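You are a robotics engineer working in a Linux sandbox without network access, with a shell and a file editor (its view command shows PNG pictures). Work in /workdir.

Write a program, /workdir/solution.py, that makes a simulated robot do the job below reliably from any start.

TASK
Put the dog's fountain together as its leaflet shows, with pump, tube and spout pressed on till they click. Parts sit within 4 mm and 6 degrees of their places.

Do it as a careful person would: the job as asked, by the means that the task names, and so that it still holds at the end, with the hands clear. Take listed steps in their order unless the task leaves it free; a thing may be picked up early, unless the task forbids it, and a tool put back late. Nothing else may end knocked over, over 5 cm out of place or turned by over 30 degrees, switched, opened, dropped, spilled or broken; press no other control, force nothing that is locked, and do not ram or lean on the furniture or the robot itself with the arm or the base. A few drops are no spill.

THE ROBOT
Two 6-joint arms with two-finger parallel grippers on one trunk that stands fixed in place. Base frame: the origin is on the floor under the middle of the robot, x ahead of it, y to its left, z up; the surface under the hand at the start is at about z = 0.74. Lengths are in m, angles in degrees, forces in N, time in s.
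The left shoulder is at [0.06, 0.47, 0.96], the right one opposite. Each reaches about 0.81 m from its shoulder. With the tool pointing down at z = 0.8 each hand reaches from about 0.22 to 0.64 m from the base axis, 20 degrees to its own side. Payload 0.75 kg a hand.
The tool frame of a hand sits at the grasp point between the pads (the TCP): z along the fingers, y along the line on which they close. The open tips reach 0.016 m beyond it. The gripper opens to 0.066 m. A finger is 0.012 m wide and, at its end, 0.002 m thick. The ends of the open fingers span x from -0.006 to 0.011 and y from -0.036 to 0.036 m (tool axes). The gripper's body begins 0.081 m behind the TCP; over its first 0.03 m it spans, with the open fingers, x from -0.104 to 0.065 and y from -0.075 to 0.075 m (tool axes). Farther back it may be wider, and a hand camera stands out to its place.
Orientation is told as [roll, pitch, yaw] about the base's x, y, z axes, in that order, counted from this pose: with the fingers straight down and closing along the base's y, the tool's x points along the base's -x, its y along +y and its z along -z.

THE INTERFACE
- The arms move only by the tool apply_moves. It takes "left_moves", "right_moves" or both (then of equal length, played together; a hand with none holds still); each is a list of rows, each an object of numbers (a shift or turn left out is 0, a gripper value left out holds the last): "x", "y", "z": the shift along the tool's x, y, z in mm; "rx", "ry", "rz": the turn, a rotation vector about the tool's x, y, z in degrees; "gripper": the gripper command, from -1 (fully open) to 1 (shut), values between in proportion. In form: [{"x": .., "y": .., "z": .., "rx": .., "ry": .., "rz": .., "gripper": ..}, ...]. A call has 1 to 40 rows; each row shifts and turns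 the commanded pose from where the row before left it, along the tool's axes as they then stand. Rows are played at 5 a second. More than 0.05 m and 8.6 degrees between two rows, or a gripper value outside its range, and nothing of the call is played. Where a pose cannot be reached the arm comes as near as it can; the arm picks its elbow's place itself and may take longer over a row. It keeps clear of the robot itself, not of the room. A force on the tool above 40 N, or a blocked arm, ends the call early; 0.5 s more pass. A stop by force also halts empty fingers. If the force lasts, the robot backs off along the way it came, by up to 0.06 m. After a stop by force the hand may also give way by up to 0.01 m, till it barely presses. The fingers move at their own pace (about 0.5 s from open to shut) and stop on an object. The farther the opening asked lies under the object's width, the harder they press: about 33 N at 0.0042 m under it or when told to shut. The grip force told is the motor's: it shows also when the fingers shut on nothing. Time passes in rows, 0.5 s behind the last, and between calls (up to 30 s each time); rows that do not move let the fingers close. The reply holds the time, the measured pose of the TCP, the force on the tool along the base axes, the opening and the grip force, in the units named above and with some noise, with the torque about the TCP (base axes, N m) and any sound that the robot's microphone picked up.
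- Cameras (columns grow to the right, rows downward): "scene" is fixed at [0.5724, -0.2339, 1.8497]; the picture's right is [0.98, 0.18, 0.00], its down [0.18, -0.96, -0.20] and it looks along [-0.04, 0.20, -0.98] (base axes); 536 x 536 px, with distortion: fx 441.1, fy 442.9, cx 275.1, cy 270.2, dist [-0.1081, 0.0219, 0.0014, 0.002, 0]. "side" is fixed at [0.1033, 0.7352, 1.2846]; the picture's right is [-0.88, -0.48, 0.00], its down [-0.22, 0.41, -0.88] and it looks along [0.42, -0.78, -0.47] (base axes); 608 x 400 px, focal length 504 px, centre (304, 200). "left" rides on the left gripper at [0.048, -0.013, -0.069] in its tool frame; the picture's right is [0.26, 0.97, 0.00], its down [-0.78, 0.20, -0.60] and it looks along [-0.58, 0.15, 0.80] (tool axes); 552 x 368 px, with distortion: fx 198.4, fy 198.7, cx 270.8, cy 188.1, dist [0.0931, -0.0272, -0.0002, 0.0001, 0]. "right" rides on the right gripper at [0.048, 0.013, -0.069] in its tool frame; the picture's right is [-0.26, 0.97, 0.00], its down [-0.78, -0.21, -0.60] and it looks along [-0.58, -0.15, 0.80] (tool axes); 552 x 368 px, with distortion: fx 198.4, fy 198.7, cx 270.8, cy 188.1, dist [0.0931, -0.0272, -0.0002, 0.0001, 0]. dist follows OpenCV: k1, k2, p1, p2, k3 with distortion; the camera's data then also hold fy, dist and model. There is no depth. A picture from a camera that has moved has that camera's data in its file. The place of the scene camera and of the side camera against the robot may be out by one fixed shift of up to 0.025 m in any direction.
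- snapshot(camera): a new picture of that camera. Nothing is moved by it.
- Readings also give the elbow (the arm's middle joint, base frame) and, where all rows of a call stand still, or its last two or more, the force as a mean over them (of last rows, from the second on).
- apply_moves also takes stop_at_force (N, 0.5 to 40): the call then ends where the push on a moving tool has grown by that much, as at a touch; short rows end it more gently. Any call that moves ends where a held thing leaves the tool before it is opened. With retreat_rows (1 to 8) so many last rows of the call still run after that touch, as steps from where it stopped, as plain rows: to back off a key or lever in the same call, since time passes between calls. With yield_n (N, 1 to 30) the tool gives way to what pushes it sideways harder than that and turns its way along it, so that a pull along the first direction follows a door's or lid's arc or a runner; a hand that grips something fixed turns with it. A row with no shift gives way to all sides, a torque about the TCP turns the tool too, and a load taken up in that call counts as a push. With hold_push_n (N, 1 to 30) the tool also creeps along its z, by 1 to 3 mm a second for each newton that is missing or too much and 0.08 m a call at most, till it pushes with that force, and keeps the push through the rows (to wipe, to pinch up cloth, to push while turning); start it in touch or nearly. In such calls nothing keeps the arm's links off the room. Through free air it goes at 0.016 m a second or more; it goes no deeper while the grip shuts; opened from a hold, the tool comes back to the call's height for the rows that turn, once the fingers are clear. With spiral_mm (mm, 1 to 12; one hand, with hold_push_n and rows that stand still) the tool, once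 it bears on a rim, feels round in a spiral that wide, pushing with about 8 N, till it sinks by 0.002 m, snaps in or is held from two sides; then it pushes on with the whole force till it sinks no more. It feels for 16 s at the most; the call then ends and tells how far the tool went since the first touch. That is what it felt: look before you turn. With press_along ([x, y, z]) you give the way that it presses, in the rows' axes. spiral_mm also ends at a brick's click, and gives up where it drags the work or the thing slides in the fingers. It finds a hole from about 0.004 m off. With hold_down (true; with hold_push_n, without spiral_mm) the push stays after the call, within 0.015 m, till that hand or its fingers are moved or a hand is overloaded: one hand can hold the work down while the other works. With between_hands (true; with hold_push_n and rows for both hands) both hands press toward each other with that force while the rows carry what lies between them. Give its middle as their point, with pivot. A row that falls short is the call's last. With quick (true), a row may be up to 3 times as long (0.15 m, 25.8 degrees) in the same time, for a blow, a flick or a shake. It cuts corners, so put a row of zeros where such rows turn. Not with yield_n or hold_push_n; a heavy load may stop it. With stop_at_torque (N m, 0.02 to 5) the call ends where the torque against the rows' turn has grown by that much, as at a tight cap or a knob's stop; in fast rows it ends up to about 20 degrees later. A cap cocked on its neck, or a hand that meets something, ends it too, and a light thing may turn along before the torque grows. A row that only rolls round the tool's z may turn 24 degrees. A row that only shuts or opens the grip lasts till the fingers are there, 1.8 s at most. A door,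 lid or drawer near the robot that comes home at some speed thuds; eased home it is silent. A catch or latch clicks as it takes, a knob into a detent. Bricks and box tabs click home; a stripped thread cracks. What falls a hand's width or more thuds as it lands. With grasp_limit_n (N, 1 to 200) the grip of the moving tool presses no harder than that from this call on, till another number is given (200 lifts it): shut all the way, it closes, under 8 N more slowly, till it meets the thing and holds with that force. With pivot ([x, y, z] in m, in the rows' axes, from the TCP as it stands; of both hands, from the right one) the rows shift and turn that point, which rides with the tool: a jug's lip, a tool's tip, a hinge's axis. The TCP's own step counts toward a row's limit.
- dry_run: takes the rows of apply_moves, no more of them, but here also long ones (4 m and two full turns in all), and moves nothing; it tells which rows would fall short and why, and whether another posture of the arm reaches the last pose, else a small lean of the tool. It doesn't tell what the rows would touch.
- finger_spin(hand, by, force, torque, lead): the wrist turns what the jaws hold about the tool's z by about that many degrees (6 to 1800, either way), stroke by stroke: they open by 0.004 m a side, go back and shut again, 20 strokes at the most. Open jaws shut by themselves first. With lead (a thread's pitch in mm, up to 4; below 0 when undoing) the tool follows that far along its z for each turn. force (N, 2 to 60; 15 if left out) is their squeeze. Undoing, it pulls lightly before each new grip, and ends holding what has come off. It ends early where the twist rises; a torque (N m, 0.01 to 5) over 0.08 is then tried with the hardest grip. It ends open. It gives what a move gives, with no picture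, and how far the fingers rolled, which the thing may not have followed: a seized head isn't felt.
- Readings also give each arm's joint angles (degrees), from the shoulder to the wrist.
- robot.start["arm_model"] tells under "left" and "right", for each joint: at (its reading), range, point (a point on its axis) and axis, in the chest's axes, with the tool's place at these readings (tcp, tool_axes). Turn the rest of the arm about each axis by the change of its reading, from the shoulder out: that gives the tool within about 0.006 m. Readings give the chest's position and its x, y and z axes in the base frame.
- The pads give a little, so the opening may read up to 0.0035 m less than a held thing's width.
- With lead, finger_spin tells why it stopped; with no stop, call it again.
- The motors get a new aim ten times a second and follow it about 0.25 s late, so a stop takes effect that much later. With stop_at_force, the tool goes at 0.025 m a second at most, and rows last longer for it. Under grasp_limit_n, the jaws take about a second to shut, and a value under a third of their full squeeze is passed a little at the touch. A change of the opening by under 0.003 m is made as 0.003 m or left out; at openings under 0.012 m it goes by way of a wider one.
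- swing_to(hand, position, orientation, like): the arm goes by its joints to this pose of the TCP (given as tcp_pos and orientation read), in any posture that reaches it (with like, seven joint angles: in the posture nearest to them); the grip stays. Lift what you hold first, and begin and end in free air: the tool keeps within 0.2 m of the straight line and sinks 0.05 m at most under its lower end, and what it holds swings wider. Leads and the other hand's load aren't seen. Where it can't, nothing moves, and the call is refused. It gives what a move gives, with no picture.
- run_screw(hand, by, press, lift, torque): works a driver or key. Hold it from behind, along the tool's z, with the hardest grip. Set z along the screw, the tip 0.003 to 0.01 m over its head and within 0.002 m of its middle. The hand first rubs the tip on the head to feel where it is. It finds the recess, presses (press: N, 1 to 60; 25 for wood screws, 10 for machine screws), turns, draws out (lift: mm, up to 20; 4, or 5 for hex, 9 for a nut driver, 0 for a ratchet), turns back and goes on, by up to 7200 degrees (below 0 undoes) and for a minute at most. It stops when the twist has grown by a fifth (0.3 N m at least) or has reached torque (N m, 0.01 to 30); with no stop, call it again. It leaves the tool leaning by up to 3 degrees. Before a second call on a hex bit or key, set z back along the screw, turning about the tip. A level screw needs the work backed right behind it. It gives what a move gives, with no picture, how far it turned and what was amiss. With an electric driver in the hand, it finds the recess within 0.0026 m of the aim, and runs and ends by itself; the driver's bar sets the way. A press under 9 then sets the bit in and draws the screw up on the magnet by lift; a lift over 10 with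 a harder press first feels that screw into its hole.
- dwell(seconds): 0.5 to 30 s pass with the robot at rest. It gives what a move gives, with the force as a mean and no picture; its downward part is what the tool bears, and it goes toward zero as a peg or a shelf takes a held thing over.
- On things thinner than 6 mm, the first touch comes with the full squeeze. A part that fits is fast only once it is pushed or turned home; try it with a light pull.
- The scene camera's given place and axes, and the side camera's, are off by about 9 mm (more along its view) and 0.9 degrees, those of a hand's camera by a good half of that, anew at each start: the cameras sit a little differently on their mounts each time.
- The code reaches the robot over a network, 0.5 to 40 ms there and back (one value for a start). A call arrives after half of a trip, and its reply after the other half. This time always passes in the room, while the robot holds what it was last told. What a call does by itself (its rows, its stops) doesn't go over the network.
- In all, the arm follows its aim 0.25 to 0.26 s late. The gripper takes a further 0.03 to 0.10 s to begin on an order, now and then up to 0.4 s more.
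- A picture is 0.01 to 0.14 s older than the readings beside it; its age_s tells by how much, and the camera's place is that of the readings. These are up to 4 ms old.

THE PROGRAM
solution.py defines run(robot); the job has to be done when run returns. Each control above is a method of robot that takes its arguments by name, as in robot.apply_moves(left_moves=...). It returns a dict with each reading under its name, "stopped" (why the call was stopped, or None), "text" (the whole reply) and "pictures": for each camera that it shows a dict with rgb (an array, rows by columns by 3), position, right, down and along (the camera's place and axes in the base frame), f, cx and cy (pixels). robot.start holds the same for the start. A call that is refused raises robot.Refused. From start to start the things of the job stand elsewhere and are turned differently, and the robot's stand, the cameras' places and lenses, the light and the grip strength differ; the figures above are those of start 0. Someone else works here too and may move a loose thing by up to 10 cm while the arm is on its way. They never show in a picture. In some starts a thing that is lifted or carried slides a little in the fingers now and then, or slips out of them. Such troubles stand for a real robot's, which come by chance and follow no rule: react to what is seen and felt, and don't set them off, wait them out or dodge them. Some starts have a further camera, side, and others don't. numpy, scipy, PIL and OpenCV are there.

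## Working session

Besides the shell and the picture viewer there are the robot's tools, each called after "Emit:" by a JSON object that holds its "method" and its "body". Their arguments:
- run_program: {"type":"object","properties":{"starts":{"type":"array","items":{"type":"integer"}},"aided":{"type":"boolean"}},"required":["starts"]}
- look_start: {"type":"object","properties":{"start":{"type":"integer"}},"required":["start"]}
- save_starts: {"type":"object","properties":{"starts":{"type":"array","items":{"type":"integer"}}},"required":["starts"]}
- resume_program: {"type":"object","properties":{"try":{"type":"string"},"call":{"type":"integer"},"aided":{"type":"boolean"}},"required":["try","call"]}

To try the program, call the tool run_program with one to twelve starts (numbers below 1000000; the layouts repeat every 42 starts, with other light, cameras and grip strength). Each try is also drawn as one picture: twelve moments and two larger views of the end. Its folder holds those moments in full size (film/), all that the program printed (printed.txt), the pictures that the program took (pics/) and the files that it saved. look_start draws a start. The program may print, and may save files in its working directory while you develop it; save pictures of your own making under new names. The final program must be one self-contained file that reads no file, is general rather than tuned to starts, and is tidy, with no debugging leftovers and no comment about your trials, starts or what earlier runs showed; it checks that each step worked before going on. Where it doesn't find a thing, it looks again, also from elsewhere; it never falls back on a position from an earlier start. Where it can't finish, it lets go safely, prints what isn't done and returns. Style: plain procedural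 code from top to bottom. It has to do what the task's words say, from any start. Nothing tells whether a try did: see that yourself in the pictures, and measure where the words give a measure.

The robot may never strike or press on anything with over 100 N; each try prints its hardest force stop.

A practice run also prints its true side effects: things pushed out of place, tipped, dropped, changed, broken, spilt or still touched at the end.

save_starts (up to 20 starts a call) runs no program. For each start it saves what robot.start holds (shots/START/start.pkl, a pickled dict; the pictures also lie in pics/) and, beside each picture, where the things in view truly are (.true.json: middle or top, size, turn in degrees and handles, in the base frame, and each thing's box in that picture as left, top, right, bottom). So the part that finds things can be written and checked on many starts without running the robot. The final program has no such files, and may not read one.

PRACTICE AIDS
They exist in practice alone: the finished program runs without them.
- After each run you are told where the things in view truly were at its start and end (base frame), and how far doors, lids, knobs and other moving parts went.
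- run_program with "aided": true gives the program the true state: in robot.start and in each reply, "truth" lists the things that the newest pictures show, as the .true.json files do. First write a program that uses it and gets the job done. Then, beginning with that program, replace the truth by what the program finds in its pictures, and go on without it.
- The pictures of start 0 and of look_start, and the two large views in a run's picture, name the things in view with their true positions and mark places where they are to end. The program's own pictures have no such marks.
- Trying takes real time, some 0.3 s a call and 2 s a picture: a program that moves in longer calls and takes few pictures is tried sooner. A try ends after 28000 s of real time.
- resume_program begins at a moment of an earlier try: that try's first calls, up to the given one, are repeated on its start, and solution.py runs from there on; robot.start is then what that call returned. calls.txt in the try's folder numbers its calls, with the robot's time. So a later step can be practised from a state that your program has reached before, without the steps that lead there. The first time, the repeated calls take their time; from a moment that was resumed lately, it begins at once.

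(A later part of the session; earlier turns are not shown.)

Emit:
{"method": "run_program", "body": {"starts": [222,223,224,225,226,227,228,229,230,231,232,233], "aided": false}}

```text
start 222: the program ran to its end; ended at 602 s after 509 calls; force stops 0; side effects: none; picture: runs/062_start222/film.png
truly, at the start (base frame, m): fountain basin middle [0.594, -0.039, 0.787], turned -165.0 degrees; foam ring middle [0.389, -0.013, 0.761], turned -88.0 degrees; filter tray middle [0.598, 0.243, 0.762], turned -44.0 degrees; carbon filter middle [0.413, 0.331, 0.757], turned -12.0 degrees; carbon filter middle [0.365, 0.171, 0.757], turned -125.0 degrees; drinking plate middle [0.61, -0.272, 0.762], turned 75.0 degrees; water pump middle [0.35, 0.089, 0.77], turned 74.0 degrees; riser tube middle [0.393, -0.098, 0.788], turned -88.0 degrees; spout cap middle [0.422, -0.229, 0.763], turned -70.0 degrees; beige work board middle [0.489, -0.009, 0.749], turned -88.0 degrees
truly, at the end (base frame, m): fountain basin middle [0.409, -0.004, 0.787], turned 167.0 degrees; foam ring middle [0.41, -0.004, 0.772], turned -49.0 degrees; filter tray middle [0.41, -0.004, 0.808], turned -14.0 degrees; carbon filter middle [0.356, 0.01, 0.807], turned -55.0 degrees; carbon filter middle [0.465, -0.017, 0.807], turned -128.0 degrees; drinking plate middle [0.41, -0.003, 0.83], turned 167.0 degrees; water pump middle [0.409, -0.004, 0.776], turned 90.0 degrees; riser tube middle [0.409, -0.004, 0.824], turned -47.0 degrees; spout cap middle [0.409, -0.004, 0.864], turned -42.0 degrees; folded blue shorts middle [0.462, 0.695, 0.764], turned -89.0 degrees; folded grey shorts middle [0.454, 0.692, 0.748], turned -91.0 degrees
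The fountain is put together.

start 223: the program ran to its end; ended at 756 s after 629 calls; force stops 0; side effects: none; picture: runs/062_start223/film.png
truly, at the start (base frame, m): fountain basin middle [0.604, 0.053, 0.787], turned -161.0 degrees; foam ring middle [0.532, -0.105, 0.761], turned -46.0 degrees; filter tray middle [0.602, 0.305, 0.762], turned 47.0 degrees; carbon filter middle [0.397, 0.313, 0.757], turned 149.0 degrees; carbon filter middle [0.375, 0.173, 0.757], turned -149.0 degrees; drinking plate middle [0.594, -0.313, 0.762], turned -63.0 degrees; water pump middle [0.371, 0.1, 0.77], turned -90.0 degrees; riser tube middle [0.371, -0.075, 0.788], turned -90.0 degrees; spout cap middle [0.345, -0.155, 0.763], turned -84.0 degrees; beige work board middle [0.471, 0.01, 0.749], turned -90.0 degrees
truly, at the end (base frame, m): fountain basin middle [0.369, 0.018, 0.787], turned 168.0 degrees; foam ring middle [0.37, 0.017, 0.772], turned -57.0 degrees; filter tray middle [0.37, 0.017, 0.808], turned -12.0 degrees; carbon filter middle [0.315, 0.029, 0.807], turned 128.0 degrees; carbon filter middle [0.425, 0.004, 0.807], turned -141.0 degrees; drinking plate middle [0.37, 0.018, 0.83], turned -12.0 degrees; water pump middle [0.369, 0.018, 0.776], turned -120.0 degrees; riser tube middle [0.369, 0.018, 0.824], turned -68.0 degrees; spout cap middle [0.369, 0.018, 0.864], turned -66.0 degrees; folded blue shorts middle [0.462, 0.745, 0.764], turned -89.0 degrees; folded grey shorts middle [0.454, 0.742, 0.748], turned -91.0 degrees
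Trouble: the left arm stopped in row 5 (left hand): the held thing left the tool; the commanded pose is now the measured one.
Trouble: the ring is not where it was.
Trouble: the right arm stopped in row 5 (right hand): the held thing left the tool; the commanded pose is now the measured one.
The fountain is put together.

start 224: the program ran to its end; ended at 564 s after 456 calls; force stops 0; side effects: none; picture: runs/062_start224/film.png
truly, at the start (base frame, m): fountain basin middle [0.521, -0.113, 0.787], turned -114.0 degrees; foam ring middle [0.319, -0.08, 0.761], turned 51.0 degrees; filter tray middle [0.525, 0.146, 0.762], turned 17.0 degrees; carbon filter middle [0.332, 0.185, 0.757], turned -20.0 degrees; carbon filter middle [0.304, 0.065, 0.757], turned -75.0 degrees; drinking plate middle [0.495, -0.4, 0.762], turned 137.0 degrees; water pump middle [0.314, -0.007, 0.77], turned -90.0 degrees; riser tube middle [0.315, -0.182, 0.788], turned -90.0 degrees; spout cap middle [0.266, -0.368, 0.763], turned -4.0 degrees; beige work board middle [0.414, -0.097, 0.749], turned -90.0 degrees
truly, at the end (base frame, m): fountain basin middle [0.365, -0.04, 0.787], turned -128.0 degrees; foam ring middle [0.365, -0.039, 0.772], turned 4.0 degrees; filter tray middle [0.366, -0.041, 0.808], turned 52.0 degrees; carbon filter middle [0.4, 0.002, 0.807], turned -47.0 degrees; carbon filter middle [0.332, -0.086, 0.807], turned -113.0 degrees; drinking plate middle [0.366, -0.041, 0.83], turned -129.0 degrees; water pump middle [0.365, -0.04, 0.776], turned -148.0 degrees; riser tube middle [0.365, -0.04, 0.824], turned -118.0 degrees; spout cap middle [0.365, -0.04, 0.864], turned 28.0 degrees; folded blue shorts middle [0.412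, 0.595, 0.764], turned -89.0 degrees; folded grey shorts middle [0.404, 0.592, 0.748], turned -91.0 degrees
The fountain is put together.

start 225: the program ran to its end; ended at 528 s after 436 calls; force stops 0; side effects: none; picture: runs/062_start225/film.png
truly, at the start (base frame, m): fountain basin middle [0.55, 0.107, 0.787], turned -104.0 degrees; foam ring middle [0.33, 0.038, 0.761], turned -103.0 degrees; filter tray middle [0.523, 0.326, 0.762], turned 171.0 degrees; carbon filter middle [0.355, 0.376, 0.757], turned -93.0 degrees; carbon filter middle [0.304, 0.281, 0.757], turned 36.0 degrees; drinking plate middle [0.525, -0.172, 0.762], turned -29.0 degrees; water pump middle [0.323, 0.155, 0.77], turned -89.0 degrees; riser tube middle [0.325, -0.02, 0.788], turned -89.0 degrees; spout cap middle [0.318, -0.227, 0.763], turned 80.0 degrees; beige work board middle [0.424, 0.066, 0.749], turned -89.0 degrees
truly, at the end (base frame, m): fountain basin middle [0.393, 0.048, 0.787], turned -59.0 degrees; foam ring middle [0.393, 0.048, 0.772], turned -32.0 degrees; filter tray middle [0.394, 0.048, 0.808], turned 122.0 degrees; carbon filter middle [0.366, 0.095, 0.807], turned -123.0 degrees; carbon filter middle [0.423, 0.0, 0.807], turned 48.0 degrees; drinking plate middle [0.393, 0.05, 0.83], turned -59.0 degrees; water pump middle [0.393, 0.048, 0.776], turned -24.0 degrees; riser tube middle [0.393, 0.048, 0.824], turned -12.0 degrees; spout cap middle [0.393, 0.048, 0.864], turned 83.0 degrees; folded blue shorts middle [0.412, 0.795, 0.764], turned -89.0 degrees; folded grey shorts middle [0.404, 0.792, 0.748], turned -91.0 degrees
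The fountain is put together.

start 226: the program ran to its end; ended at 723 s after 625 calls; force stops 0; side effects: none; picture: runs/062_start226/film.png
truly, at the start (base frame, m): fountain basin middle [0.539, 0.003, 0.787], turned 172.0 degrees; foam ring middle [0.271, 0.168, 0.76], turned 0.0 degrees; filter tray middle [0.558, 0.305, 0.762], turned -5.0 degrees; carbon filter middle [0.397, 0.357, 0.757], turned 175.0 degrees; carbon filter middle [0.523, 0.162, 0.757], turned 109.0 degrees; drinking plate middle [0.528, -0.308, 0.762], turned -104.0 degrees; water pump middle [0.363, 0.17, 0.77], turned 106.0 degrees; riser tube middle [0.334, -0.037, 0.788], turned -92.0 degrees; spout cap middle [0.374, -0.18, 0.763], turned 146.0 degrees; beige work board middle [0.436, 0.045, 0.749], turned -92.0 degrees
truly, at the end (base frame, m): fountain basin middle [0.316, 0.08, 0.787], turned 176.0 degrees; foam ring middle [0.317, 0.079, 0.772], turned 115.0 degrees; filter tray middle [0.317, 0.079, 0.808], turned -4.0 degrees; carbon filter middle [0.261, 0.081, 0.807], turned 139.0 degrees; carbon filter middle [0.373, 0.074, 0.807], turned 95.0 degrees; drinking plate middle [0.317, 0.08, 0.83], turned -4.0 degrees; water pump middle [0.316, 0.08, 0.776], turned 112.0 degrees; riser tube middle [0.316, 0.08, 0.824], turned -19.0 degrees; spout cap middle [0.316, 0.08, 0.864], turned 172.0 degrees; folded blue shorts middle [0.412, 0.745, 0.764], turned -89.0 degrees; folded grey shorts middle [0.404, 0.742, 0.748], turned -91.0 degrees
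truly, parts that move: laundry light switch turns from -7 (shut) to 7 (open) degrees: 7 at the start, 7 to 7 on the way, 7 at the end
Trouble: the pump does not go in.
The fountain is put together.

start 227: the program ran to its end; ended at 603 s after 515 calls; force stops 0; side effects: none; picture: runs/062_start227/film.png
truly, at the start (base frame, m): fountain basin middle [0.555, -0.079, 0.787], turned 106.0 degrees; foam ring middle [0.286, -0.272, 0.761], turned 51.0 degrees; filter tray middle [0.552, 0.192, 0.762], turned 43.0 degrees; carbon filter middle [0.326, 0.25, 0.757], turned -111.0 degrees; carbon filter middle [0.376, 0.136, 0.757], turned -53.0 degrees; drinking plate middle [0.536, -0.398, 0.762], turned -159.0 degrees; water pump middle [0.356, 0.007, 0.77], turned -179.0 degrees; riser tube middle [0.325, -0.199, 0.788], turned -90.0 degrees; spout cap middle [0.268, -0.391, 0.763], turned -50.0 degrees; beige work board middle [0.425, -0.114, 0.749], turned -90.0 degrees
truly, at the end (base frame, m): fountain basin middle [0.374, -0.046, 0.787], turned 60.0 degrees; foam ring middle [0.375, -0.046, 0.772], turned -17.0 degrees; filter tray middle [0.375, -0.048, 0.808], turned 60.0 degrees; carbon filter middle [0.403, 0.0, 0.807], turned -150.0 degrees; carbon filter middle [0.347, -0.097, 0.807], turned -93.0 degrees; drinking plate middle [0.375, -0.048, 0.83], turned -119.0 degrees; water pump middle [0.374, -0.046, 0.776], turned 121.0 degrees; riser tube middle [0.374, -0.046, 0.824], turned -140.0 degrees; spout cap middle [0.374, -0.046, 0.864], turned -61.0 degrees; folded blue shorts middle [0.412, 0.595, 0.764], turned -89.0 degrees; folded grey shorts middle [0.404, 0.592, 0.748], turned -91.0 degrees
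The fountain is put together.

start 228: the program ran to its end; ended at 669 s after 567 calls; force stops 0; side effects: none; picture: runs/062_start228/film.png
truly, at the start (base frame, m): fountain basin middle [0.533, -0.016, 0.787], turned -84.0 degrees; foam ring middle [0.34, -0.065, 0.761], turned 25.0 degrees; filter tray middle [0.56, 0.281, 0.762], turned 142.0 degrees; carbon filter middle [0.35, 0.337, 0.757], turned -106.0 degrees; carbon filter middle [0.359, 0.153, 0.757], turned -175.0 degrees; drinking plate middle [0.588, -0.309, 0.762], turned 10.0 degrees; water pump middle [0.404, 0.234, 0.77], turned -5.0 degrees; riser tube middle [0.389, -0.146, 0.788], turned -88.0 degrees; spout cap middle [0.353, -0.349, 0.763], turned 116.0 degrees; beige work board middle [0.487, -0.058, 0.749], turned -88.0 degrees
truly, at the end (base frame, m): fountain basin middle [0.393, -0.005, 0.787], turned -92.0 degrees; foam ring middle [0.394, -0.004, 0.772], turned 44.0 degrees; filter tray middle [0.394, -0.006, 0.808], turned 88.0 degrees; carbon filter middle [0.393, -0.062, 0.807], turned -127.0 degrees; carbon filter middle [0.396, 0.049, 0.807], turned -157.0 degrees; drinking plate middle [0.394, -0.004, 0.83], turned 88.0 degrees; water pump middle [0.393, -0.005, 0.776], turned -54.0 degrees; riser tube middle [0.393, -0.005, 0.824], turned -79.0 degrees; spout cap middle [0.393, -0.005, 0.864], turned 155.0 degrees; folded blue shorts middle [0.462, 0.695, 0.764], turned -89.0 degrees; folded grey shorts middle [0.454, 0.692, 0.748], turned -91.0 degrees
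The fountain is put together.

start 229: the program ran to its end; ended at 652 s after 559 calls; force stops 0; side effects: none; picture: runs/062_start229/film.png
truly, at the start (base frame, m): fountain basin middle [0.531, -0.062, 0.787], turned 86.0 degrees; foam ring middle [0.331, -0.042, 0.761], turned -49.0 degrees; filter tray middle [0.556, 0.315, 0.762], turned -159.0 degrees; carbon filter middle [0.349, 0.303, 0.757], turned -148.0 degrees; carbon filter middle [0.36, 0.15, 0.757], turned 26.0 degrees; drinking plate middle [0.541, -0.315, 0.762], turned 151.0 degrees; water pump middle [0.595, 0.15, 0.77], turned 71.0 degrees; riser tube middle [0.362, -0.113, 0.788], turned -92.0 degrees; spout cap middle [0.364, 0.042, 0.763], turned -22.0 degrees; beige work board middle [0.466, -0.032, 0.749], turned -92.0 degrees
truly, at the end (base frame, m): fountain basin middle [0.48, 0.018, 0.787], turned 71.0 degrees; foam ring middle [0.48, 0.018, 0.772], turned -85.0 degrees; filter tray middle [0.481, 0.017, 0.808], turned 71.0 degrees; carbon filter middle [0.5, 0.069, 0.807], turned -178.0 degrees; carbon filter middle [0.463, -0.036, 0.807], turned 17.0 degrees; drinking plate middle [0.481, 0.019, 0.83], turned -109.0 degrees; water pump middle [0.48, 0.018, 0.776], turned 101.0 degrees; riser tube middle [0.48, 0.018, 0.824], turned -115.0 degrees; spout cap middle [0.48, 0.018, 0.864], turned -20.0 degrees; folded blue shorts middle [0.412, 0.745, 0.764], turned -89.0 degrees; folded grey shorts middle [0.404, 0.742, 0.748], turned -91.0 degrees
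The fountain is put together.

start 230: the program ran to its end; ended at 654 s after 532 calls; force stops 0; side effects: none; picture: runs/062_start230/film.png
truly, at the start (base frame, m): fountain basin middle [0.584, 0.078, 0.787], turned 15.0 degrees; foam ring middle [0.346, 0.027, 0.761], turned -101.0 degrees; filter tray middle [0.568, 0.369, 0.762], turned -87.0 degrees; carbon filter middle [0.421, 0.362, 0.757], turned 92.0 degrees; carbon filter middle [0.402, 0.248, 0.757], turned 138.0 degrees; drinking plate middle [0.601, -0.318, 0.762], turned -166.0 degrees; water pump middle [0.421, 0.147, 0.77], turned -13.0 degrees; riser tube middle [0.406, -0.073, 0.788], turned -93.0 degrees; spout cap middle [0.34, -0.267, 0.763], turned 120.0 degrees; beige work board middle [0.51, 0.008, 0.749], turned -93.0 degrees
truly, at the end (base frame, m): fountain basin middle [0.38, 0.041, 0.787], turned 8.0 degrees; foam ring middle [0.381, 0.041, 0.772], turned -33.0 degrees; filter tray middle [0.381, 0.04, 0.808], turned -173.0 degrees; carbon filter middle [0.326, 0.034, 0.807], turned 71.0 degrees; carbon filter middle [0.437, 0.048, 0.807], turned 125.0 degrees; drinking plate middle [0.38, 0.041, 0.83], turned -172.0 degrees; water pump middle [0.38, 0.041, 0.776], turned 6.0 degrees; riser tube middle [0.38, 0.041, 0.824], turned -48.0 degrees; spout cap middle [0.38, 0.041, 0.864], turned 128.0 degrees; folded blue shorts middle [0.462, 0.745, 0.764], turned -89.0 degrees; folded grey shorts middle [0.454, 0.742, 0.748], turned -91.0 degrees
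Trouble: the tray has slipped in the fingers.
The fountain is put together.

start 231: the program ran to its end; ended at 705 s after 590 calls; force stops 2, the hardest at 40 N; side effects: none; picture: runs/062_start231/film.png
truly, at the start (base frame, m): fountain basin middle [0.59, -0.081, 0.787], turned -69.0 degrees; foam ring middle [0.341, -0.078, 0.761], turned -137.0 degrees; filter tray middle [0.56, 0.305, 0.762], turned -99.0 degrees; carbon filter middle [0.597, 0.153, 0.757], turned -84.0 degrees; carbon filter middle [0.504, 0.11, 0.757], turned -67.0 degrees; drinking plate middle [0.576, -0.383, 0.762], turned -25.0 degrees; water pump middle [0.422, 0.046, 0.77], turned 122.0 degrees; riser tube middle [0.388, -0.147, 0.788], turned -93.0 degrees; spout cap middle [0.338, -0.254, 0.763], turned -174.0 degrees; beige work board middle [0.493, -0.067, 0.749], turned -93.0 degrees
truly, at the end (base frame, m): fountain basin middle [0.394, 0.037, 0.787], turned -61.0 degrees; foam ring middle [0.394, 0.037, 0.772], turned -163.0 degrees; filter tray middle [0.395, 0.035, 0.808], turned -61.0 degrees; carbon filter middle [0.423, -0.014, 0.807], turned -126.0 degrees; carbon filter middle [0.368, 0.084, 0.807], turned 167.0 degrees; drinking plate middle [0.395, 0.038, 0.83], turned -62.0 degrees; water pump middle [0.394, 0.037, 0.776], turned -176.0 degrees; riser tube middle [0.394, 0.037, 0.824], turned -89.0 degrees; spout cap middle [0.394, 0.037, 0.864], turned -154.0 degrees; folded blue shorts middle [0.462, 0.645, 0.764], turned -89.0 degrees; folded grey shorts middle [0.454, 0.642, 0.748], turned -91.0 degrees
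Trouble: the right arm stopped in row 2 (right hand): the force on the tool passed its limit at 40 N (the readings are from after the stop); the commanded pose is now the measured one.
Trouble: the right arm stopped in row 2 (right hand): the force on the tool passed its limit at 40 N (the readings are from after the stop); the commanded pose is now the measured one.
The fountain is put together.

start 232: the program ran to its end; ended at 676 s after 491 calls; force stops 0; side effects: none; picture: runs/062_start232/film.png
truly, at the start (base frame, m): fountain basin middle [0.582, -0.199, 0.787], turned -12.0 degrees; foam ring middle [0.388, -0.43, 0.761], turned -160.0 degrees; filter tray middle [0.592, 0.183, 0.762], turned 126.0 degrees; carbon filter middle [0.43, 0.243, 0.757], turned 62.0 degrees; carbon filter middle [0.393, 0.102, 0.757], turned -151.0 degrees; drinking plate middle [0.581, -0.43, 0.762], turned 144.0 degrees; water pump middle [0.458, -0.04, 0.77], turned 35.0 degrees; riser tube middle [0.393, -0.241, 0.788], turned -91.0 degrees; spout cap middle [0.314, -0.18, 0.758], turned 156.0 degrees; beige work board middle [0.495, -0.158, 0.749], turned -91.0 degrees
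truly, at the end (base frame, m): fountain basin middle [0.376, -0.052, 0.787], turned -10.0 degrees; foam ring middle [0.376, -0.053, 0.772], turned -146.0 degrees; filter tray middle [0.377, -0.053, 0.808], turned 171.0 degrees; carbon filter middle [0.432, -0.063, 0.807], turned 44.0 degrees; carbon filter middle [0.322, -0.045, 0.807], turned -151.0 degrees; drinking plate middle [0.377, -0.052, 0.83], turned 170.0 degrees; water pump middle [0.376, -0.052, 0.776], turned 26.0 degrees; riser tube middle [0.376, -0.052, 0.824], turned -84.0 degrees; spout cap middle [0.376, -0.052, 0.864], turned -152.0 degrees; folded blue shorts middle [0.462, 0.545, 0.764], turned -89.0 degrees
The fountain is put together.

start 233: the program ran to its end; ended at 611 s after 502 calls; force stops 0; side effects: none; picture: runs/062_start233/film.png
truly, at the start (base frame, m): fountain basin middle [0.608, 0.043, 0.787], turned -100.0 degrees; foam ring middle [0.364, 0.077, 0.761], turned -10.0 degrees; filter tray middle [0.584, 0.279, 0.762], turned 20.0 degrees; carbon filter middle [0.373, 0.405, 0.757], turned 96.0 degrees; carbon filter middle [0.391, 0.252, 0.757], turned 74.0 degrees; drinking plate middle [0.486, -0.226, 0.762], turned 51.0 degrees; water pump middle [0.359, 0.162, 0.77], turned -1.0 degrees; riser tube middle [0.365, -0.053, 0.788], turned -89.0 degrees; spout cap middle [0.316, -0.21, 0.763], turned -45.0 degrees; beige work board middle [0.464, 0.033, 0.749], turned -89.0 degrees
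truly, at the end (base frame, m): fountain basin middle [0.434, 0.075, 0.787], turned -72.0 degrees; foam ring middle [0.435, 0.074, 0.772], turned 25.0 degrees; filter tray middle [0.435, 0.076, 0.808], turned -72.0 degrees; carbon filter middle [0.418, 0.13, 0.807], turned 63.0 degrees; carbon filter middle [0.452, 0.024, 0.807], turned 72.0 degrees; drinking plate middle [0.435, 0.076, 0.83], turned 108.0 degrees; water pump middle [0.434, 0.075, 0.776], turned 30.0 degrees; riser tube middle [0.434, 0.075, 0.824], turned -56.0 degrees; spout cap middle [0.434, 0.075, 0.864], turned 72.0 degrees; folded blue shorts middle [0.462, 0.745, 0.764], turned -89.0 degrees; folded grey shorts middle [0.454, 0.742, 0.748], turned -91.0 degrees
The fountain is put together.
```

```bash
cd /workdir/runs/062_start231; ls; ls film; cat printed.txt; grep -n -i -E "force on the tool|stopp" calls.txt | head -20; head -5 calls.txt; ls pics | wc -l
```

```text
calls.txt
film
film.png
pics
printed.txt
solution.py
00_0s.png
01_38s.png
02_75s.png
03_111s.png
04_155s.png
05_208s.png
06_280s.png
07_369s.png
08_468s.png
09_562s.png
10_624s.png
11_705s.png
Trouble: the right arm stopped in row 2 (right hand): the force on the tool passed its limit at 40 N (the readings are from after the stop); the commanded pose is now the measured one.
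Trouble: the right arm stopped in row 2 (right hand): the force on the tool passed its limit at 40 N (the readings are from after the stop); the commanded pose is now the measured one.
The fountain is put together.
1 0.8 s swing_to
2 3.9 s apply_moves
3 4.7 s swing_to
4 8.2 s apply_moves
5 9.2 s dwell
182
```

View /workdir/runs/062_start231/film.png

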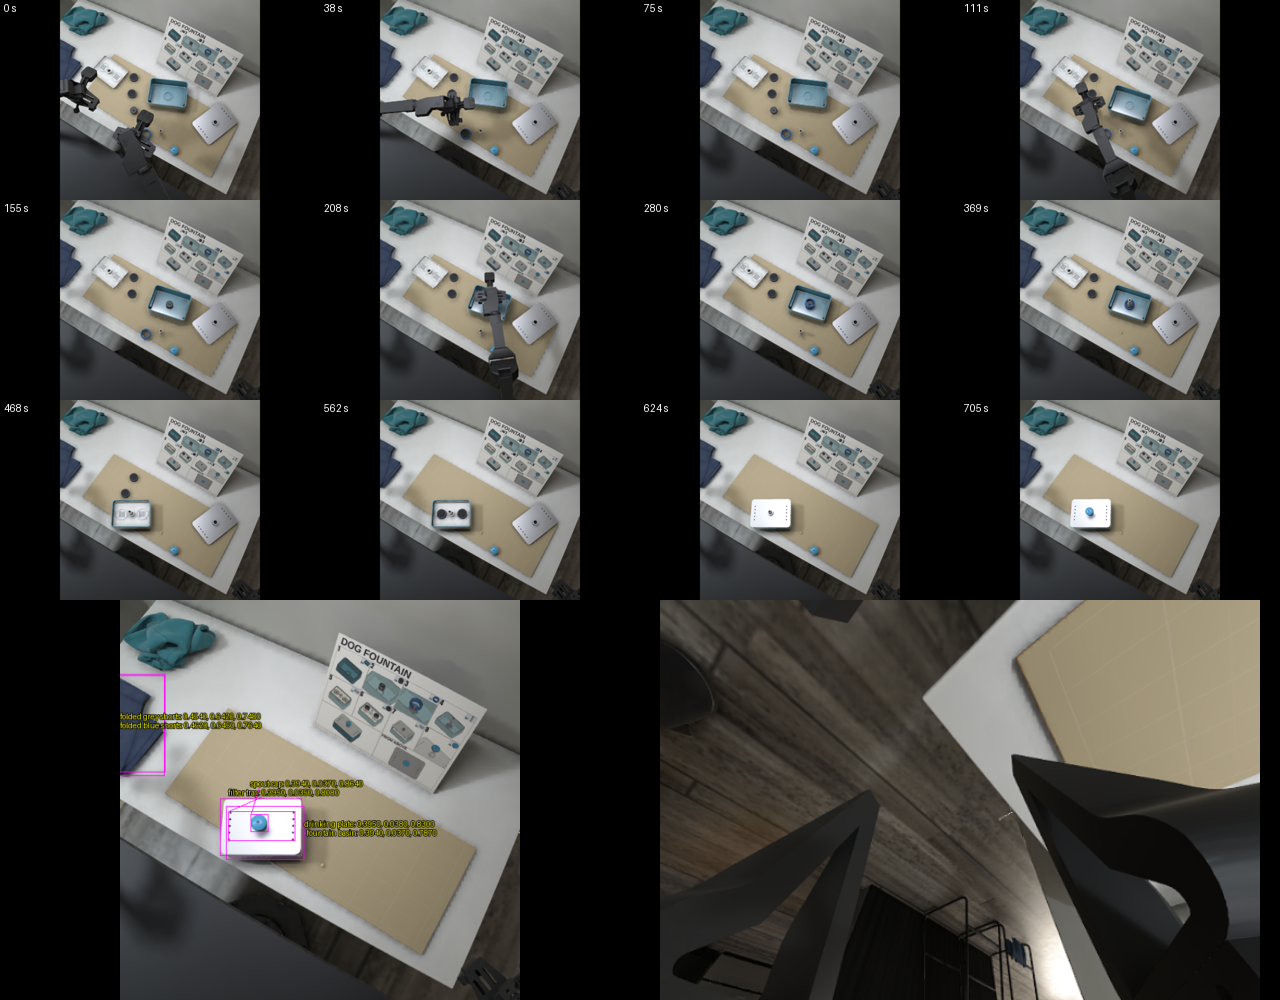

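```bash
cd /workdir/runs/062_start231; awk '{printf "%s:%s:%s  ", $1,$2,substr($4,1,5)} NR%10==0{print ""}' calls.txt; echo; ls pics | tr '\n' ' '
```

```text
1:0.8:swing  2:3.9:apply  3:4.7:swing  4:8.2:apply  5:9.2:dwell  6:9.3:snaps  7:20.8:apply  8:21.8:dwell  9:21.8:snaps  10:25.1:apply  
11:26.2:dwell  12:26.2:snaps  13:32.1:apply  14:33.1:dwell  15:33.2:snaps  16:36.8:apply  17:37.8:dwell  18:37.8:snaps  19:42.8:apply  20:45.1:apply  
21:46.2:dwell  22:46.2:snaps  23:49.6:apply  24:50.6:dwell  25:50.6:snaps  26:56.6:apply  27:57.6:dwell  28:57.7:snaps  29:61.4:apply  30:62.4:dwell  
31:62.4:snaps  32:66.2:apply  33:67.2:dwell  34:67.3:snaps  35:70.4:apply  36:71.4:dwell  37:71.4:snaps  38:74.6:apply  39:75.6:dwell  40:75.6:snaps  
41:77.8:apply  42:81.3:apply  43:82.4:dwell  44:82.4:snaps  45:83.7:apply  46:84.7:dwell  47:84.8:snaps  48:85.9:apply  49:86.8:apply  50:87.8:apply  
51:88.5:apply  52:89.4:apply  53:90.8:apply  54:92.9:apply  55:93.9:apply  56:94.6:apply  57:95.5:apply  58:96.5:apply  59:98.0:apply  60:99.1:dwell  
61:99.1:snaps  62:100.0:apply  63:103.2:apply  64:104.2:dwell  65:104.3:snaps  66:105.9:apply  67:110.7:apply  68:111.6:apply  69:112.7:dwell  70:112.7:snaps  
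71:114.0:apply  72:115.0:dwell  73:115.0:snaps  74:116.1:apply  75:117.0:apply  76:118.0:apply  77:118.9:apply  78:119.9:apply  79:120.8:apply  80:122.2:apply  
81:123.8:apply  82:125.3:apply  83:126.4:dwell  84:126.4:snaps  85:129.9:apply  86:131.1:apply  87:132.1:dwell  88:132.2:snaps  89:134.3:apply  90:135.3:dwell  
91:135.3:snaps  92:136.7:apply  93:137.7:apply  94:138.7:apply  95:139.6:apply  96:140.5:apply  97:141.5:apply  98:142.4:apply  99:143.4:apply  100:144.3:apply  
101:145.3:apply  102:146.2:apply  103:147.2:apply  104:148.1:apply  105:149.0:apply  106:150.8:apply  107:151.7:apply  108:155.5:apply  109:156.5:dwell  110:156.5:snaps  
111:158.2:apply  112:161.8:apply  113:162.9:apply  114:164.0:dwell  115:164.0:snaps  116:165.3:apply  117:166.4:dwell  118:166.4:snaps  119:167.5:apply  120:168.5:apply  
121:169.4:apply  122:170.4:apply  123:171.3:apply  124:172.3:apply  125:173.4:apply  126:176.4:dwell  127:178.0:apply  128:179.5:apply  129:180.6:dwell  130:180.6:snaps  
131:183.5:apply  132:184.5:apply  133:185.5:dwell  134:185.5:snaps  135:187.4:apply  136:188.4:dwell  137:188.5:snaps  138:189.9:apply  139:190.8:apply  140:191.8:apply  
141:192.7:apply  142:193.7:apply  143:194.6:apply  144:195.9:apply  145:197.4:dwell  146:198.5:apply  147:200.0:apply  148:201.1:apply  149:202.9:apply  150:203.8:apply  
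151:205.6:apply  152:206.6:dwell  153:206.6:snaps  154:207.8:dwell  155:207.9:snaps  156:210.2:apply  157:211.2:apply  158:214.5:apply  159:215.5:apply  160:216.2:apply  
161:216.9:apply  162:217.7:apply  163:218.6:apply  164:219.6:apply  165:220.8:apply  166:221.8:apply  167:222.9:apply  168:223.8:apply  169:224.8:apply  170:225.7:apply  
171:226.7:apply  172:227.6:apply  173:228.6:apply  174:229.7:apply  175:230.4:apply  176:231.6:apply  177:232.8:apply  178:234.1:apply  179:234.9:swing  180:241.6:apply  
181:242.7:dwell  182:242.7:snaps  183:246.6:apply  184:247.7:dwell  185:247.7:snaps  186:249.0:dwell  187:249.0:snaps  188:250.3:dwell  189:250.3:snaps  190:252.7:apply  
191:255.0:apply  192:256.0:apply  193:256.7:apply  194:257.4:apply  195:258.2:apply  196:259.1:apply  197:260.2:apply  198:261.1:apply  199:262.1:apply  200:263.0:apply  
201:263.9:apply  202:264.9:apply  203:265.8:apply  204:266.8:apply  205:267.7:apply  206:268.6:apply  207:269.8:apply  208:270.6:apply  209:271.5:apply  210:272.7:apply  
211:274.0:apply  212:274.8:swing  213:278.5:apply  214:279.6:dwell  215:279.6:snaps  216:283.5:apply  217:284.5:dwell  218:284.6:snaps  219:285.9:dwell  220:285.9:snaps  
221:287.1:dwell  222:287.2:snaps  223:289.5:apply  224:291.2:apply  225:292.2:apply  226:293.2:apply  227:294.1:apply  228:295.1:apply  229:296.0:apply  230:297.0:apply  
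231:297.9:apply  232:298.9:apply  233:299.8:apply  234:300.8:apply  235:301.7:apply  236:302.6:apply  237:303.6:apply  238:304.5:apply  239:306.3:apply  240:307.4:apply  
241:308.4:dwell  242:308.5:snaps  243:309.7:dwell  244:309.7:snaps  245:311.7:dwell  246:311.7:snaps  247:315.7:apply  248:316.8:dwell  249:316.8:snaps  250:318.4:apply  
251:321.5:apply  252:322.6:dwell  253:322.6:snaps  254:323.9:apply  255:324.8:apply  256:325.7:apply  257:326.8:dwell  258:326.8:snaps  259:327.9:apply  260:328.8:apply  
261:329.8:apply  262:330.7:apply  263:331.7:apply  264:332.6:apply  265:333.6:apply  266:334.5:apply  267:335.5:apply  268:336.5:apply  269:337.4:apply  270:339.0:apply  
271:340.5:apply  272:341.5:dwell  273:341.6:snaps  274:344.3:apply  275:345.0:apply  276:346.0:dwell  277:346.1:snaps  278:347.9:apply  279:349.0:dwell  280:349.0:snaps  
281:350.4:apply  282:351.2:apply  283:352.1:apply  284:353.1:apply  285:354.0:apply  286:354.9:apply  287:355.9:apply  288:356.9:apply  289:357.9:apply  290:358.8:apply  
291:359.8:apply  292:360.7:apply  293:361.7:apply  294:363.8:apply  295:367.8:apply  296:368.8:dwell  297:368.8:snaps  298:370.2:apply  299:373.6:apply  300:374.5:apply  
301:375.5:dwell  302:375.6:snaps  303:376.9:apply  304:377.9:apply  305:378.9:dwell  306:379.0:snaps  307:380.2:apply  308:381.1:apply  309:382.1:apply  310:382.8:apply  
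311:383.8:apply  312:384.7:apply  313:385.6:apply  314:386.6:apply  315:387.5:apply  316:388.5:apply  317:389.8:apply  318:394.6:apply  319:395.3:apply  320:396.2:apply  
321:397.8:apply  322:398.7:apply  323:400.3:apply  324:401.3:dwell  325:401.4:snaps  326:402.9:apply  327:406.8:apply  328:407.8:dwell  329:407.9:snaps  330:411.5:apply  
331:412.6:dwell  332:412.6:snaps  333:415.6:apply  334:416.6:dwell  335:416.6:snaps  336:417.8:apply  337:420.7:apply  338:422.3:apply  339:423.3:dwell  340:423.3:snaps  
341:424.7:apply  342:425.6:apply  343:426.7:dwell  344:426.7:snaps  345:427.9:apply  346:428.9:apply  347:429.9:apply  348:430.9:apply  349:432.4:apply  350:433.9:apply  
351:435.9:apply  352:436.9:dwell  353:436.9:snaps  354:440.8:apply  355:441.7:apply  356:442.7:apply  357:443.7:dwell  358:443.7:snaps  359:445.5:apply  360:446.4:apply  
361:447.4:apply  362:448.3:apply  363:449.3:apply  364:450.0:apply  365:451.0:apply  366:451.7:apply  367:452.6:apply  368:453.6:apply  369:454.5:apply  370:455.5:apply  
371:456.4:apply  372:457.4:apply  373:458.3:apply  374:459.2:apply  375:461.0:apply  376:462.0:dwell  377:462.0:snaps  378:463.4:apply  379:467.4:apply  380:468.4:dwell  
381:468.4:snaps  382:469.7:apply  383:473.4:apply  384:475.0:apply  385:476.0:dwell  386:476.0:snaps  387:477.4:apply  388:478.4:dwell  389:478.4:snaps  390:479.6:apply  
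391:480.5:apply  392:481.4:apply  393:482.4:apply  394:483.3:apply  395:484.3:apply  396:485.0:apply  397:486.5:apply  398:488.2:apply  399:490.0:apply  400:491.0:dwell  
401:491.0:snaps  402:493.4:apply  403:494.4:apply  404:495.4:dwell  405:495.4:snaps  406:497.6:apply  407:498.6:dwell  408:498.6:snaps  409:500.2:apply  410:501.1:apply  
411:502.0:apply  412:503.0:apply  413:503.9:apply  414:505.0:apply  415:505.9:apply  416:506.9:apply  417:507.8:apply  418:508.7:apply  419:510.3:apply  420:511.3:dwell  
421:511.3:snaps  422:512.8:apply  423:517.2:apply  424:518.2:dwell  425:518.2:snaps  426:519.3:apply  427:522.6:apply  428:524.2:apply  429:525.2:dwell  430:525.3:snaps  
431:526.6:apply  432:527.6:apply  433:528.6:dwell  434:528.6:snaps  435:529.8:apply  436:530.7:apply  437:531.7:apply  438:532.6:apply  439:534.1:apply  440:535.6:apply  
441:537.4:apply  442:538.4:dwell  443:538.4:snaps  444:542.2:apply  445:543.1:apply  446:544.2:dwell  447:544.2:snaps  448:546.4:apply  449:547.4:dwell  450:547.4:snaps  
451:548.9:apply  452:549.8:apply  453:550.8:apply  454:551.7:apply  455:552.7:apply  456:554.2:apply  457:555.2:dwell  458:555.3:snaps  459:556.7:apply  460:560.5:apply  
461:561.6:dwell  462:561.6:snaps  463:566.6:apply  464:567.6:dwell  465:567.6:snaps  466:568.9:apply  467:572.7:apply  468:574.3:apply  469:575.3:dwell  470:575.3:snaps  
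471:576.8:apply  472:577.9:apply  473:578.9:dwell  474:578.9:snaps  475:580.1:apply  476:581.6:apply  477:583.1:apply  478:585.1:apply  479:586.1:dwell  480:586.1:snaps  
481:590.6:apply  482:591.3:apply  483:592.3:apply  484:593.3:dwell  485:593.4:snaps  486:595.1:apply  487:596.0:apply  488:597.0:apply  489:597.9:apply  490:598.9:apply  
491:599.8:apply  492:600.8:apply  493:601.7:apply  494:602.6:apply  495:603.7:apply  496:604.6:apply  497:605.6:apply  498:606.5:apply  499:607.5:apply  500:608.4:apply  
501:609.1:apply  502:610.1:apply  503:611.1:apply  504:612.1:apply  505:613.0:apply  506:614.0:apply  507:614.9:apply  508:616.6:apply  509:617.7:dwell  510:617.7:snaps  
511:623.1:apply  512:624.1:dwell  513:624.1:snaps  514:625.3:apply  515:628.0:apply  516:629.6:apply  517:630.6:dwell  518:630.6:snaps  519:632.0:apply  520:633.0:dwell  
521:633.1:snaps  522:634.3:apply  523:635.2:apply  524:636.2:apply  525:637.1:apply  526:638.0:apply  527:638.9:apply  528:639.8:apply  529:640.8:apply  530:641.7:apply  
531:642.7:apply  532:644.1:apply  533:645.7:apply  534:647.4:apply  535:648.4:dwell  536:648.5:snaps  537:652.2:apply  538:653.2:dwell  539:653.3:snaps  540:655.3:apply  
541:656.4:dwell  542:656.4:snaps  543:657.7:apply  544:658.7:apply  545:659.7:apply  546:660.6:apply  547:661.6:apply  548:662.5:apply  549:663.5:apply  550:664.4:apply  
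551:665.2:apply  552:666.2:dwell  553:666.2:snaps  554:667.6:apply  555:668.5:apply  556:669.5:apply  557:670.4:apply  558:671.4:apply  559:672.3:apply  560:673.2:apply  
561:674.2:apply  562:675.1:apply  563:676.1:dwell  564:676.2:snaps  565:677.3:apply  566:678.2:apply  567:679.2:apply  568:680.1:apply  569:681.1:apply  570:682.0:apply  
571:683.0:apply  572:683.9:apply  573:684.9:apply  574:685.8:apply  575:686.7:apply  576:687.7:apply  577:688.6:apply  578:689.6:apply  579:690.7:apply  580:691.7:apply  
581:692.7:apply  582:693.6:apply  583:694.6:apply  584:695.5:apply  585:696.5:apply  586:697.4:apply  587:699.1:apply  588:699.9:apply  589:700.8:apply  590:705.4:apply  

000_left.json 000_left.png 000_right.json 000_right.png 000_scene.json 000_scene.png 000_side.json 000_side.png 007_scene.json 007_scene.png 011_left.json 011_left.png 015_left.json 015_left.png 019_left.json 019_left.png 023_left.json 023_left.png 028_right.json 028_right.png 032_right.json 032_right.png 036_right.json 036_right.png 040_right.json 040_right.png 043_scene.json 043_scene.png 046_right.json 046_right.png 050_scene.json 050_scene.png 055_right.json 055_right.png 058_right.json 058_right.png 075_right.json 075_right.png 080_scene.json 080_scene.png 086_right.json 086_right.png 089_right.json 089_right.png 102_right.json 102_right.png 107_right.json 107_right.png 110_right.json 110_right.png 132_scene.json 132_scene.png 137_right.json 137_right.png 141_right.json 141_right.png 154_right.json 154_right.png 158_right.json 158_right.png 162_right.json 162_right.png 179_right.json 179_right.png 182_right.json 182_right.png 211_scene.json 211_scene.png 214_right.json 214_right.png 216_right.json 216_right.png 218_right.json 218_right.png 246_scene.json 246_scene.png 249_right.json 249_right.png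 251_right.json 251_right.png 253_right.json 253_right.png 274_right.json 274_right.png 276_right.json 276_right.png 279_right.json 279_right.png 282_scene.json 282_scene.png 286_right.json 286_right.png 291_right.json 291_right.png 307_right.json 307_right.png 311_right.json 311_right.png 314_right.json 314_right.png 332_scene.json 332_scene.png 337_right.json 337_right.png 341_right.json 341_right.png 361_right.json 361_right.png 365_scene.json 365_scene.png 368_left.json 368_left.png 371_left.json 371_left.png 376_left.json 376_left.png 380_left.json 380_left.png 390_left.json 390_left.png 395_left.json 395_left.png 415_left.json 415_left.png 419_scene.json 419_scene.png 424_left.json 424_left.png 427_left.json 427_left.png 439_left.json 439_left.png 444_left.json 444_left.png 447_left.json 447_left.png 460_left.json 460_left.png 464_scene.json 464_scene.png 469_left.json 469_left.png 473_left.json 473_left.png 482_left.json 482_left.png 486_left.json 486_left.png 490_left.json 490_left.png 498_left.json 498_left.png 502_scene.json 502_scene.png 505_right.json 505_right.png 510_right.json 510_right.png 514_right.json 514_right.png 520_right.json 520_right.png 526_right.json 526_right.png 551_right.json 551_right.png 555_scene.json 555_scene.png 560_right.json 560_right.png 563_right.json 563_right.png 578_right.json 578_right.png 581_right.json 581_right.png 584_right.json 584_right.png 596_right.json 596_right.png 607_right.json 607_right.png 
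```

```bash
cd /workdir/work; ls; wc -l src/*; cat build.py; grep -n "^def " ../solution.py
```

```text
__pycache__
a.png
b.png
brief.py
build.py
cal_007_start10.pkl
cal_007_start11.pkl
calfit.py
cases.py
d23.py
dbg.py
dev.py
drops.txt
e.py
ed.py
exp.py
final.py
fit.py
full_exp.py
geo.py
held.py
hook_drop.py
hook_ring.py
hook_ring2.py
ims0.pkl
lib.py
list.txt
m0.png
m12.png
m18.png
m24.png
m6.png
mont.py
o1.txt
o2.txt
plate.pkl
plot.py
poses1.pkl
rec.py
relerr.py
rep.py
resume.txt
rows.pkl
scat.py
sheet.py
show.py
slip0.pkl
slip1.pkl
solution_056.py
src
src_030
src_032
src_038
src_040
src_044
src_046
src_047
src_049
src_055
src_056
src_060
stats.py
stub.py
t.py
t2.py
t3.py
t38.py
tbar.py
tbar2.py
tboot.py
tf2.py
tf3.py
tfall.py
tfind.py
tlost.py
tnoise.py
tnudge.py
tplan.py
tpress.py
tscene.py
tslip.py
tw2.py
twedge.py
   131 src/p0_head.py
   261 src/p1_arm.py
   175 src/p2_shapes.py
   154 src/p3_vision.py
   182 src/p4_estimate.py
   280 src/p5_find.py
    58 src/p6_travel.py
   302 src/p7_plan.py
   223 src/p8_look.py
   360 src/p9_act.py
  2126 total
import glob,sys
parts=[open(f).read().strip('\n') for f in sorted(glob.glob('/workdir/work/src/p*.py'))]
open(sys.argv[1],'w').write('\n\n\n'.join(parts)+'\n')
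30:def turn(vector):
34:def turn_vector(matrix):
38:def about_x(angle):
43:def about_y(angle):
48:def about_z(angle):
53:def pose_of(position, axes=None):
61:def inverse(pose):
65:def apply(pose, points):
69:def shifted(pose, shift):
75:def raised(pose, height):
79:def unit(vectors):
83:def wrap(angle, period=2 * np.pi):
87:def yaw_of(pose):
91:def tilt_of(pose):
95:def is_askew(pose):
99:def pose_from(step):
104:def step_from(pose):
108:def adjoint(pose):
117:def squared(axes):
123:def between(first, second, share):
128:def gap_between(first, second):
147:def links(hand, q):
160:def wrist_at(hand, pose):
165:def solve_joints(hand, pose):
176:def joints_for(hand, pose):
182:def stretch(hand, pose):
190:def reachable(hand, pose, slack=0.0):
197:def tool_pose(hand, q=None):
203:def jacobian(hand, q, point):
210:def within_reach(hand, pose):
218:def bearing(hand, point):
222:def hand_axes(heading, lean=0.0):
227:def listen(reply):
231:def take_readings(reply):
241:def leads(hand, q):
249:def play(hand, commands, rest=0):
275:def anchor(hand):
288:def follow(hand, poses):
302:def straight(first, second, step=0.03):
308:def glide(hand, goal, step=0.03):
312:def nudge(hand, goal, point, lift=True, free=True):
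337:def settle(hand, goal, point, across, height=1.5 * MM, twist=2 * DEG):
358:def height_over(hand, goal, point):
362:def sink(hand, goal, point, floor):
373:def bear_down(hand, q, point, force):
381:def relax(hand):
386:def set_jaws(hand, width, **limit):
402:def lathe(profile, core=(0, 0), at=(0, 0)):
432:def shape(tone, *bodies):
468:def distance_to(kind, points):
481:def middle_of(kind, pose):
485:def lying(kind, point, tilt, heading):
492:def beyond_footprint(kind, pose, points):
499:def blocked(kind, points, eye, margin):
513:def edge_samples(points, tangents, sides, tone):
518:def edges_of(kind, eye):
555:def finger_corners(width):
562:def finger_edges(width):
578:def project(view, points):
589:def pixel_indices(view, pixels):
594:def given_pose(shot):
599:def view_from(camera, shot):
617:def cover(view, margin):
629:def trace(view, edges, pose):
641:def strength(changes, tones):
646:def nearest_edges(view, pixels, normals, tones, reach):
666:def search(view, edges, pose, spread, keep):
690:def refine(view, edges, pose, guess, spread, blur):
711:def match(view, edges_at, guesses, spread):
743:def doubt(across, height, tilt, yaw):
748:def mount(hand):
753:def camera_pose(view):
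759:def kind_of(name):
763:def spread_of(kind, pose, deviation):
769:def new_stay(name, pose, deviation, base=None):
786:def place_of(name):
793:def corners_of(name):
797:def predict(view, stay, carrier):
819:def carrier_of(stay):
823:def record(view, stay, fit):
834:def solve(rounds=3):
856:def shown_edges(view, name, pose):
872:def sight(view, name, slack=doubt(0.7, 0.7, 0.4, 0.4)):
887:def sight_fingers(view):
900:def start_knowledge(start):
932:def lost_at(name):
937:def top_view(view, height):
946:def floor_under(name, points):
960:def right_colour(view, kind, pose):
969:def is_convincing(view, kind, fit):
978:def merit(fit):
982:def is_refuted(kind, pose):
988:def could_rest(name, pose):
997:def best_fit(view, name, groups, deviation):
1008:def resting(kind, pose):
1022:def adopt(view, name, fit):
1034:def find_board(view):
1049:def rim_contrast(channel):
1056:def blob_contrast(channel, radius):
1063:def peaks_of(contrast, allowed, radius, count):
1070:def likely_places(view, name):
1085:def lying_tubes(view):
1109:def lowered(kind, pose, ray, props):
1118:def leaning_poses(view, name, point):
1129:def change_in(view):
1135:def changed_places(view):
1139:def collars(view, name):
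1147:def cover_large_edges(view):
1159:def find_askew(view, name, points):
1174:def find(view, name, hints=()):
1197:def held_by(hand):
1201:def safe_height(hand):
1209:def rise(hand):
1215:def travel(hand, goal):
1232:def park(hand):
1240:def take_turn(hand):
1244:def viewpoint(hand, point, spin, lean, distance):
1251:def distance_from(hand, point):
1257:def goes_on(mate, seat, entries, home, grip, width, reach, relay, clicks=False, sides=(0,)):
1282:def opening_for(name):
1289:def hand_points(width):
1295:def layout(name, pose):
1302:def clearance(tools, width, places):
1314:def effort(hand, tools, slack=0.0):
1323:def pose_costs(hand, tools, width, places, slack=0.0, lifts=(0,)):
1337:def straddles(tools, width):
1344:def grasp_costs(hand, name, pose, grasps, slack=0.0):
1351:def grasp_at(point, heading, lean):
1355:def grasps_of(name, pose):
1369:def cheapest(plans):
1373:def plan_move(name, source, targets, slack=0.0):
1388:def free_seats(name):
1393:def plan_fitting(name, source):
1398:def plan_release(hand, name, targets):
1409:def room_at(name, places, yaw):
1421:def strain(distance, kind):
1427:def free_places(name, aside=False):
1449:def plan_relay(name, direct_cost):
1460:def plan_clearing():
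1470:def askew_places(name):
1478:def plan_righting(name, slack):
1493:def plan_stroke(hand):
1508:def basin_costs(places, yaw, names):
1521:def basin_grasps():
1530:def plan_shift(names, gain):
1570:def picture(camera):
1578:def is_expected(fit):
1582:def resting_stay(name):
1587:def lose(name):
1593:def refute(name):
1599:def loosen(stay, deviation):
1610:def worth(fit):
1615:def sight_moved(view, name):
1630:def look(hand, *wanted, fingers=False):
1654:def look_for_wedge(hand):
1668:def look_at(hand, name, spin=0, lean=15, distance=0.24, **options):
1674:def nearest_hand(place):
1678:def fountain_top():
1683:def loose_parts():
1688:def behind_arms(view, point):
1695:def overlook():
1712:def sweep(name, overview):
1728:def verify(name):
1737:def locate(name, overview):
1750:def is_buried(name):
1757:def survey():
1767:def get_bearings():
1791:def fumble(name, tool, reason, imagined=False):
1805:def approach(hand, name, grasp):
1826:def is_held(hand, name):
1833:def pick_up(hand, name, grasp):
1855:def check_hold(hand, name, deviation=CREEP):
1863:def look_at_fountain(hand):
1873:def let_go(hand, name):
1881:def set_down(hand, name, spots=()):
1897:def shift_basin(plan):
1917:def aim(name, seat):
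1928:def feed_in(hand, name, seat, offset):
1945:def twisted(goal, foot, degrees):
1950:def rock_in(hand, goal, foot, height):
1959:def twist_on(hand, goal, foot, entry):
1970:def press_home(hand, name, seat, clicks):
1985:def insert(hand, name, seat):
2002:def off_seat(name, pose, seat):
2010:def confirm(hand, name, seat):
2032:def free_ring(hand):
2051:def fetch(name):
2080:def over_basin(name):
2084:def advance(name):
2103:def regroup():
2117:def attempt(step, *arguments):
2126:def build():
2140:def run(robot):
```

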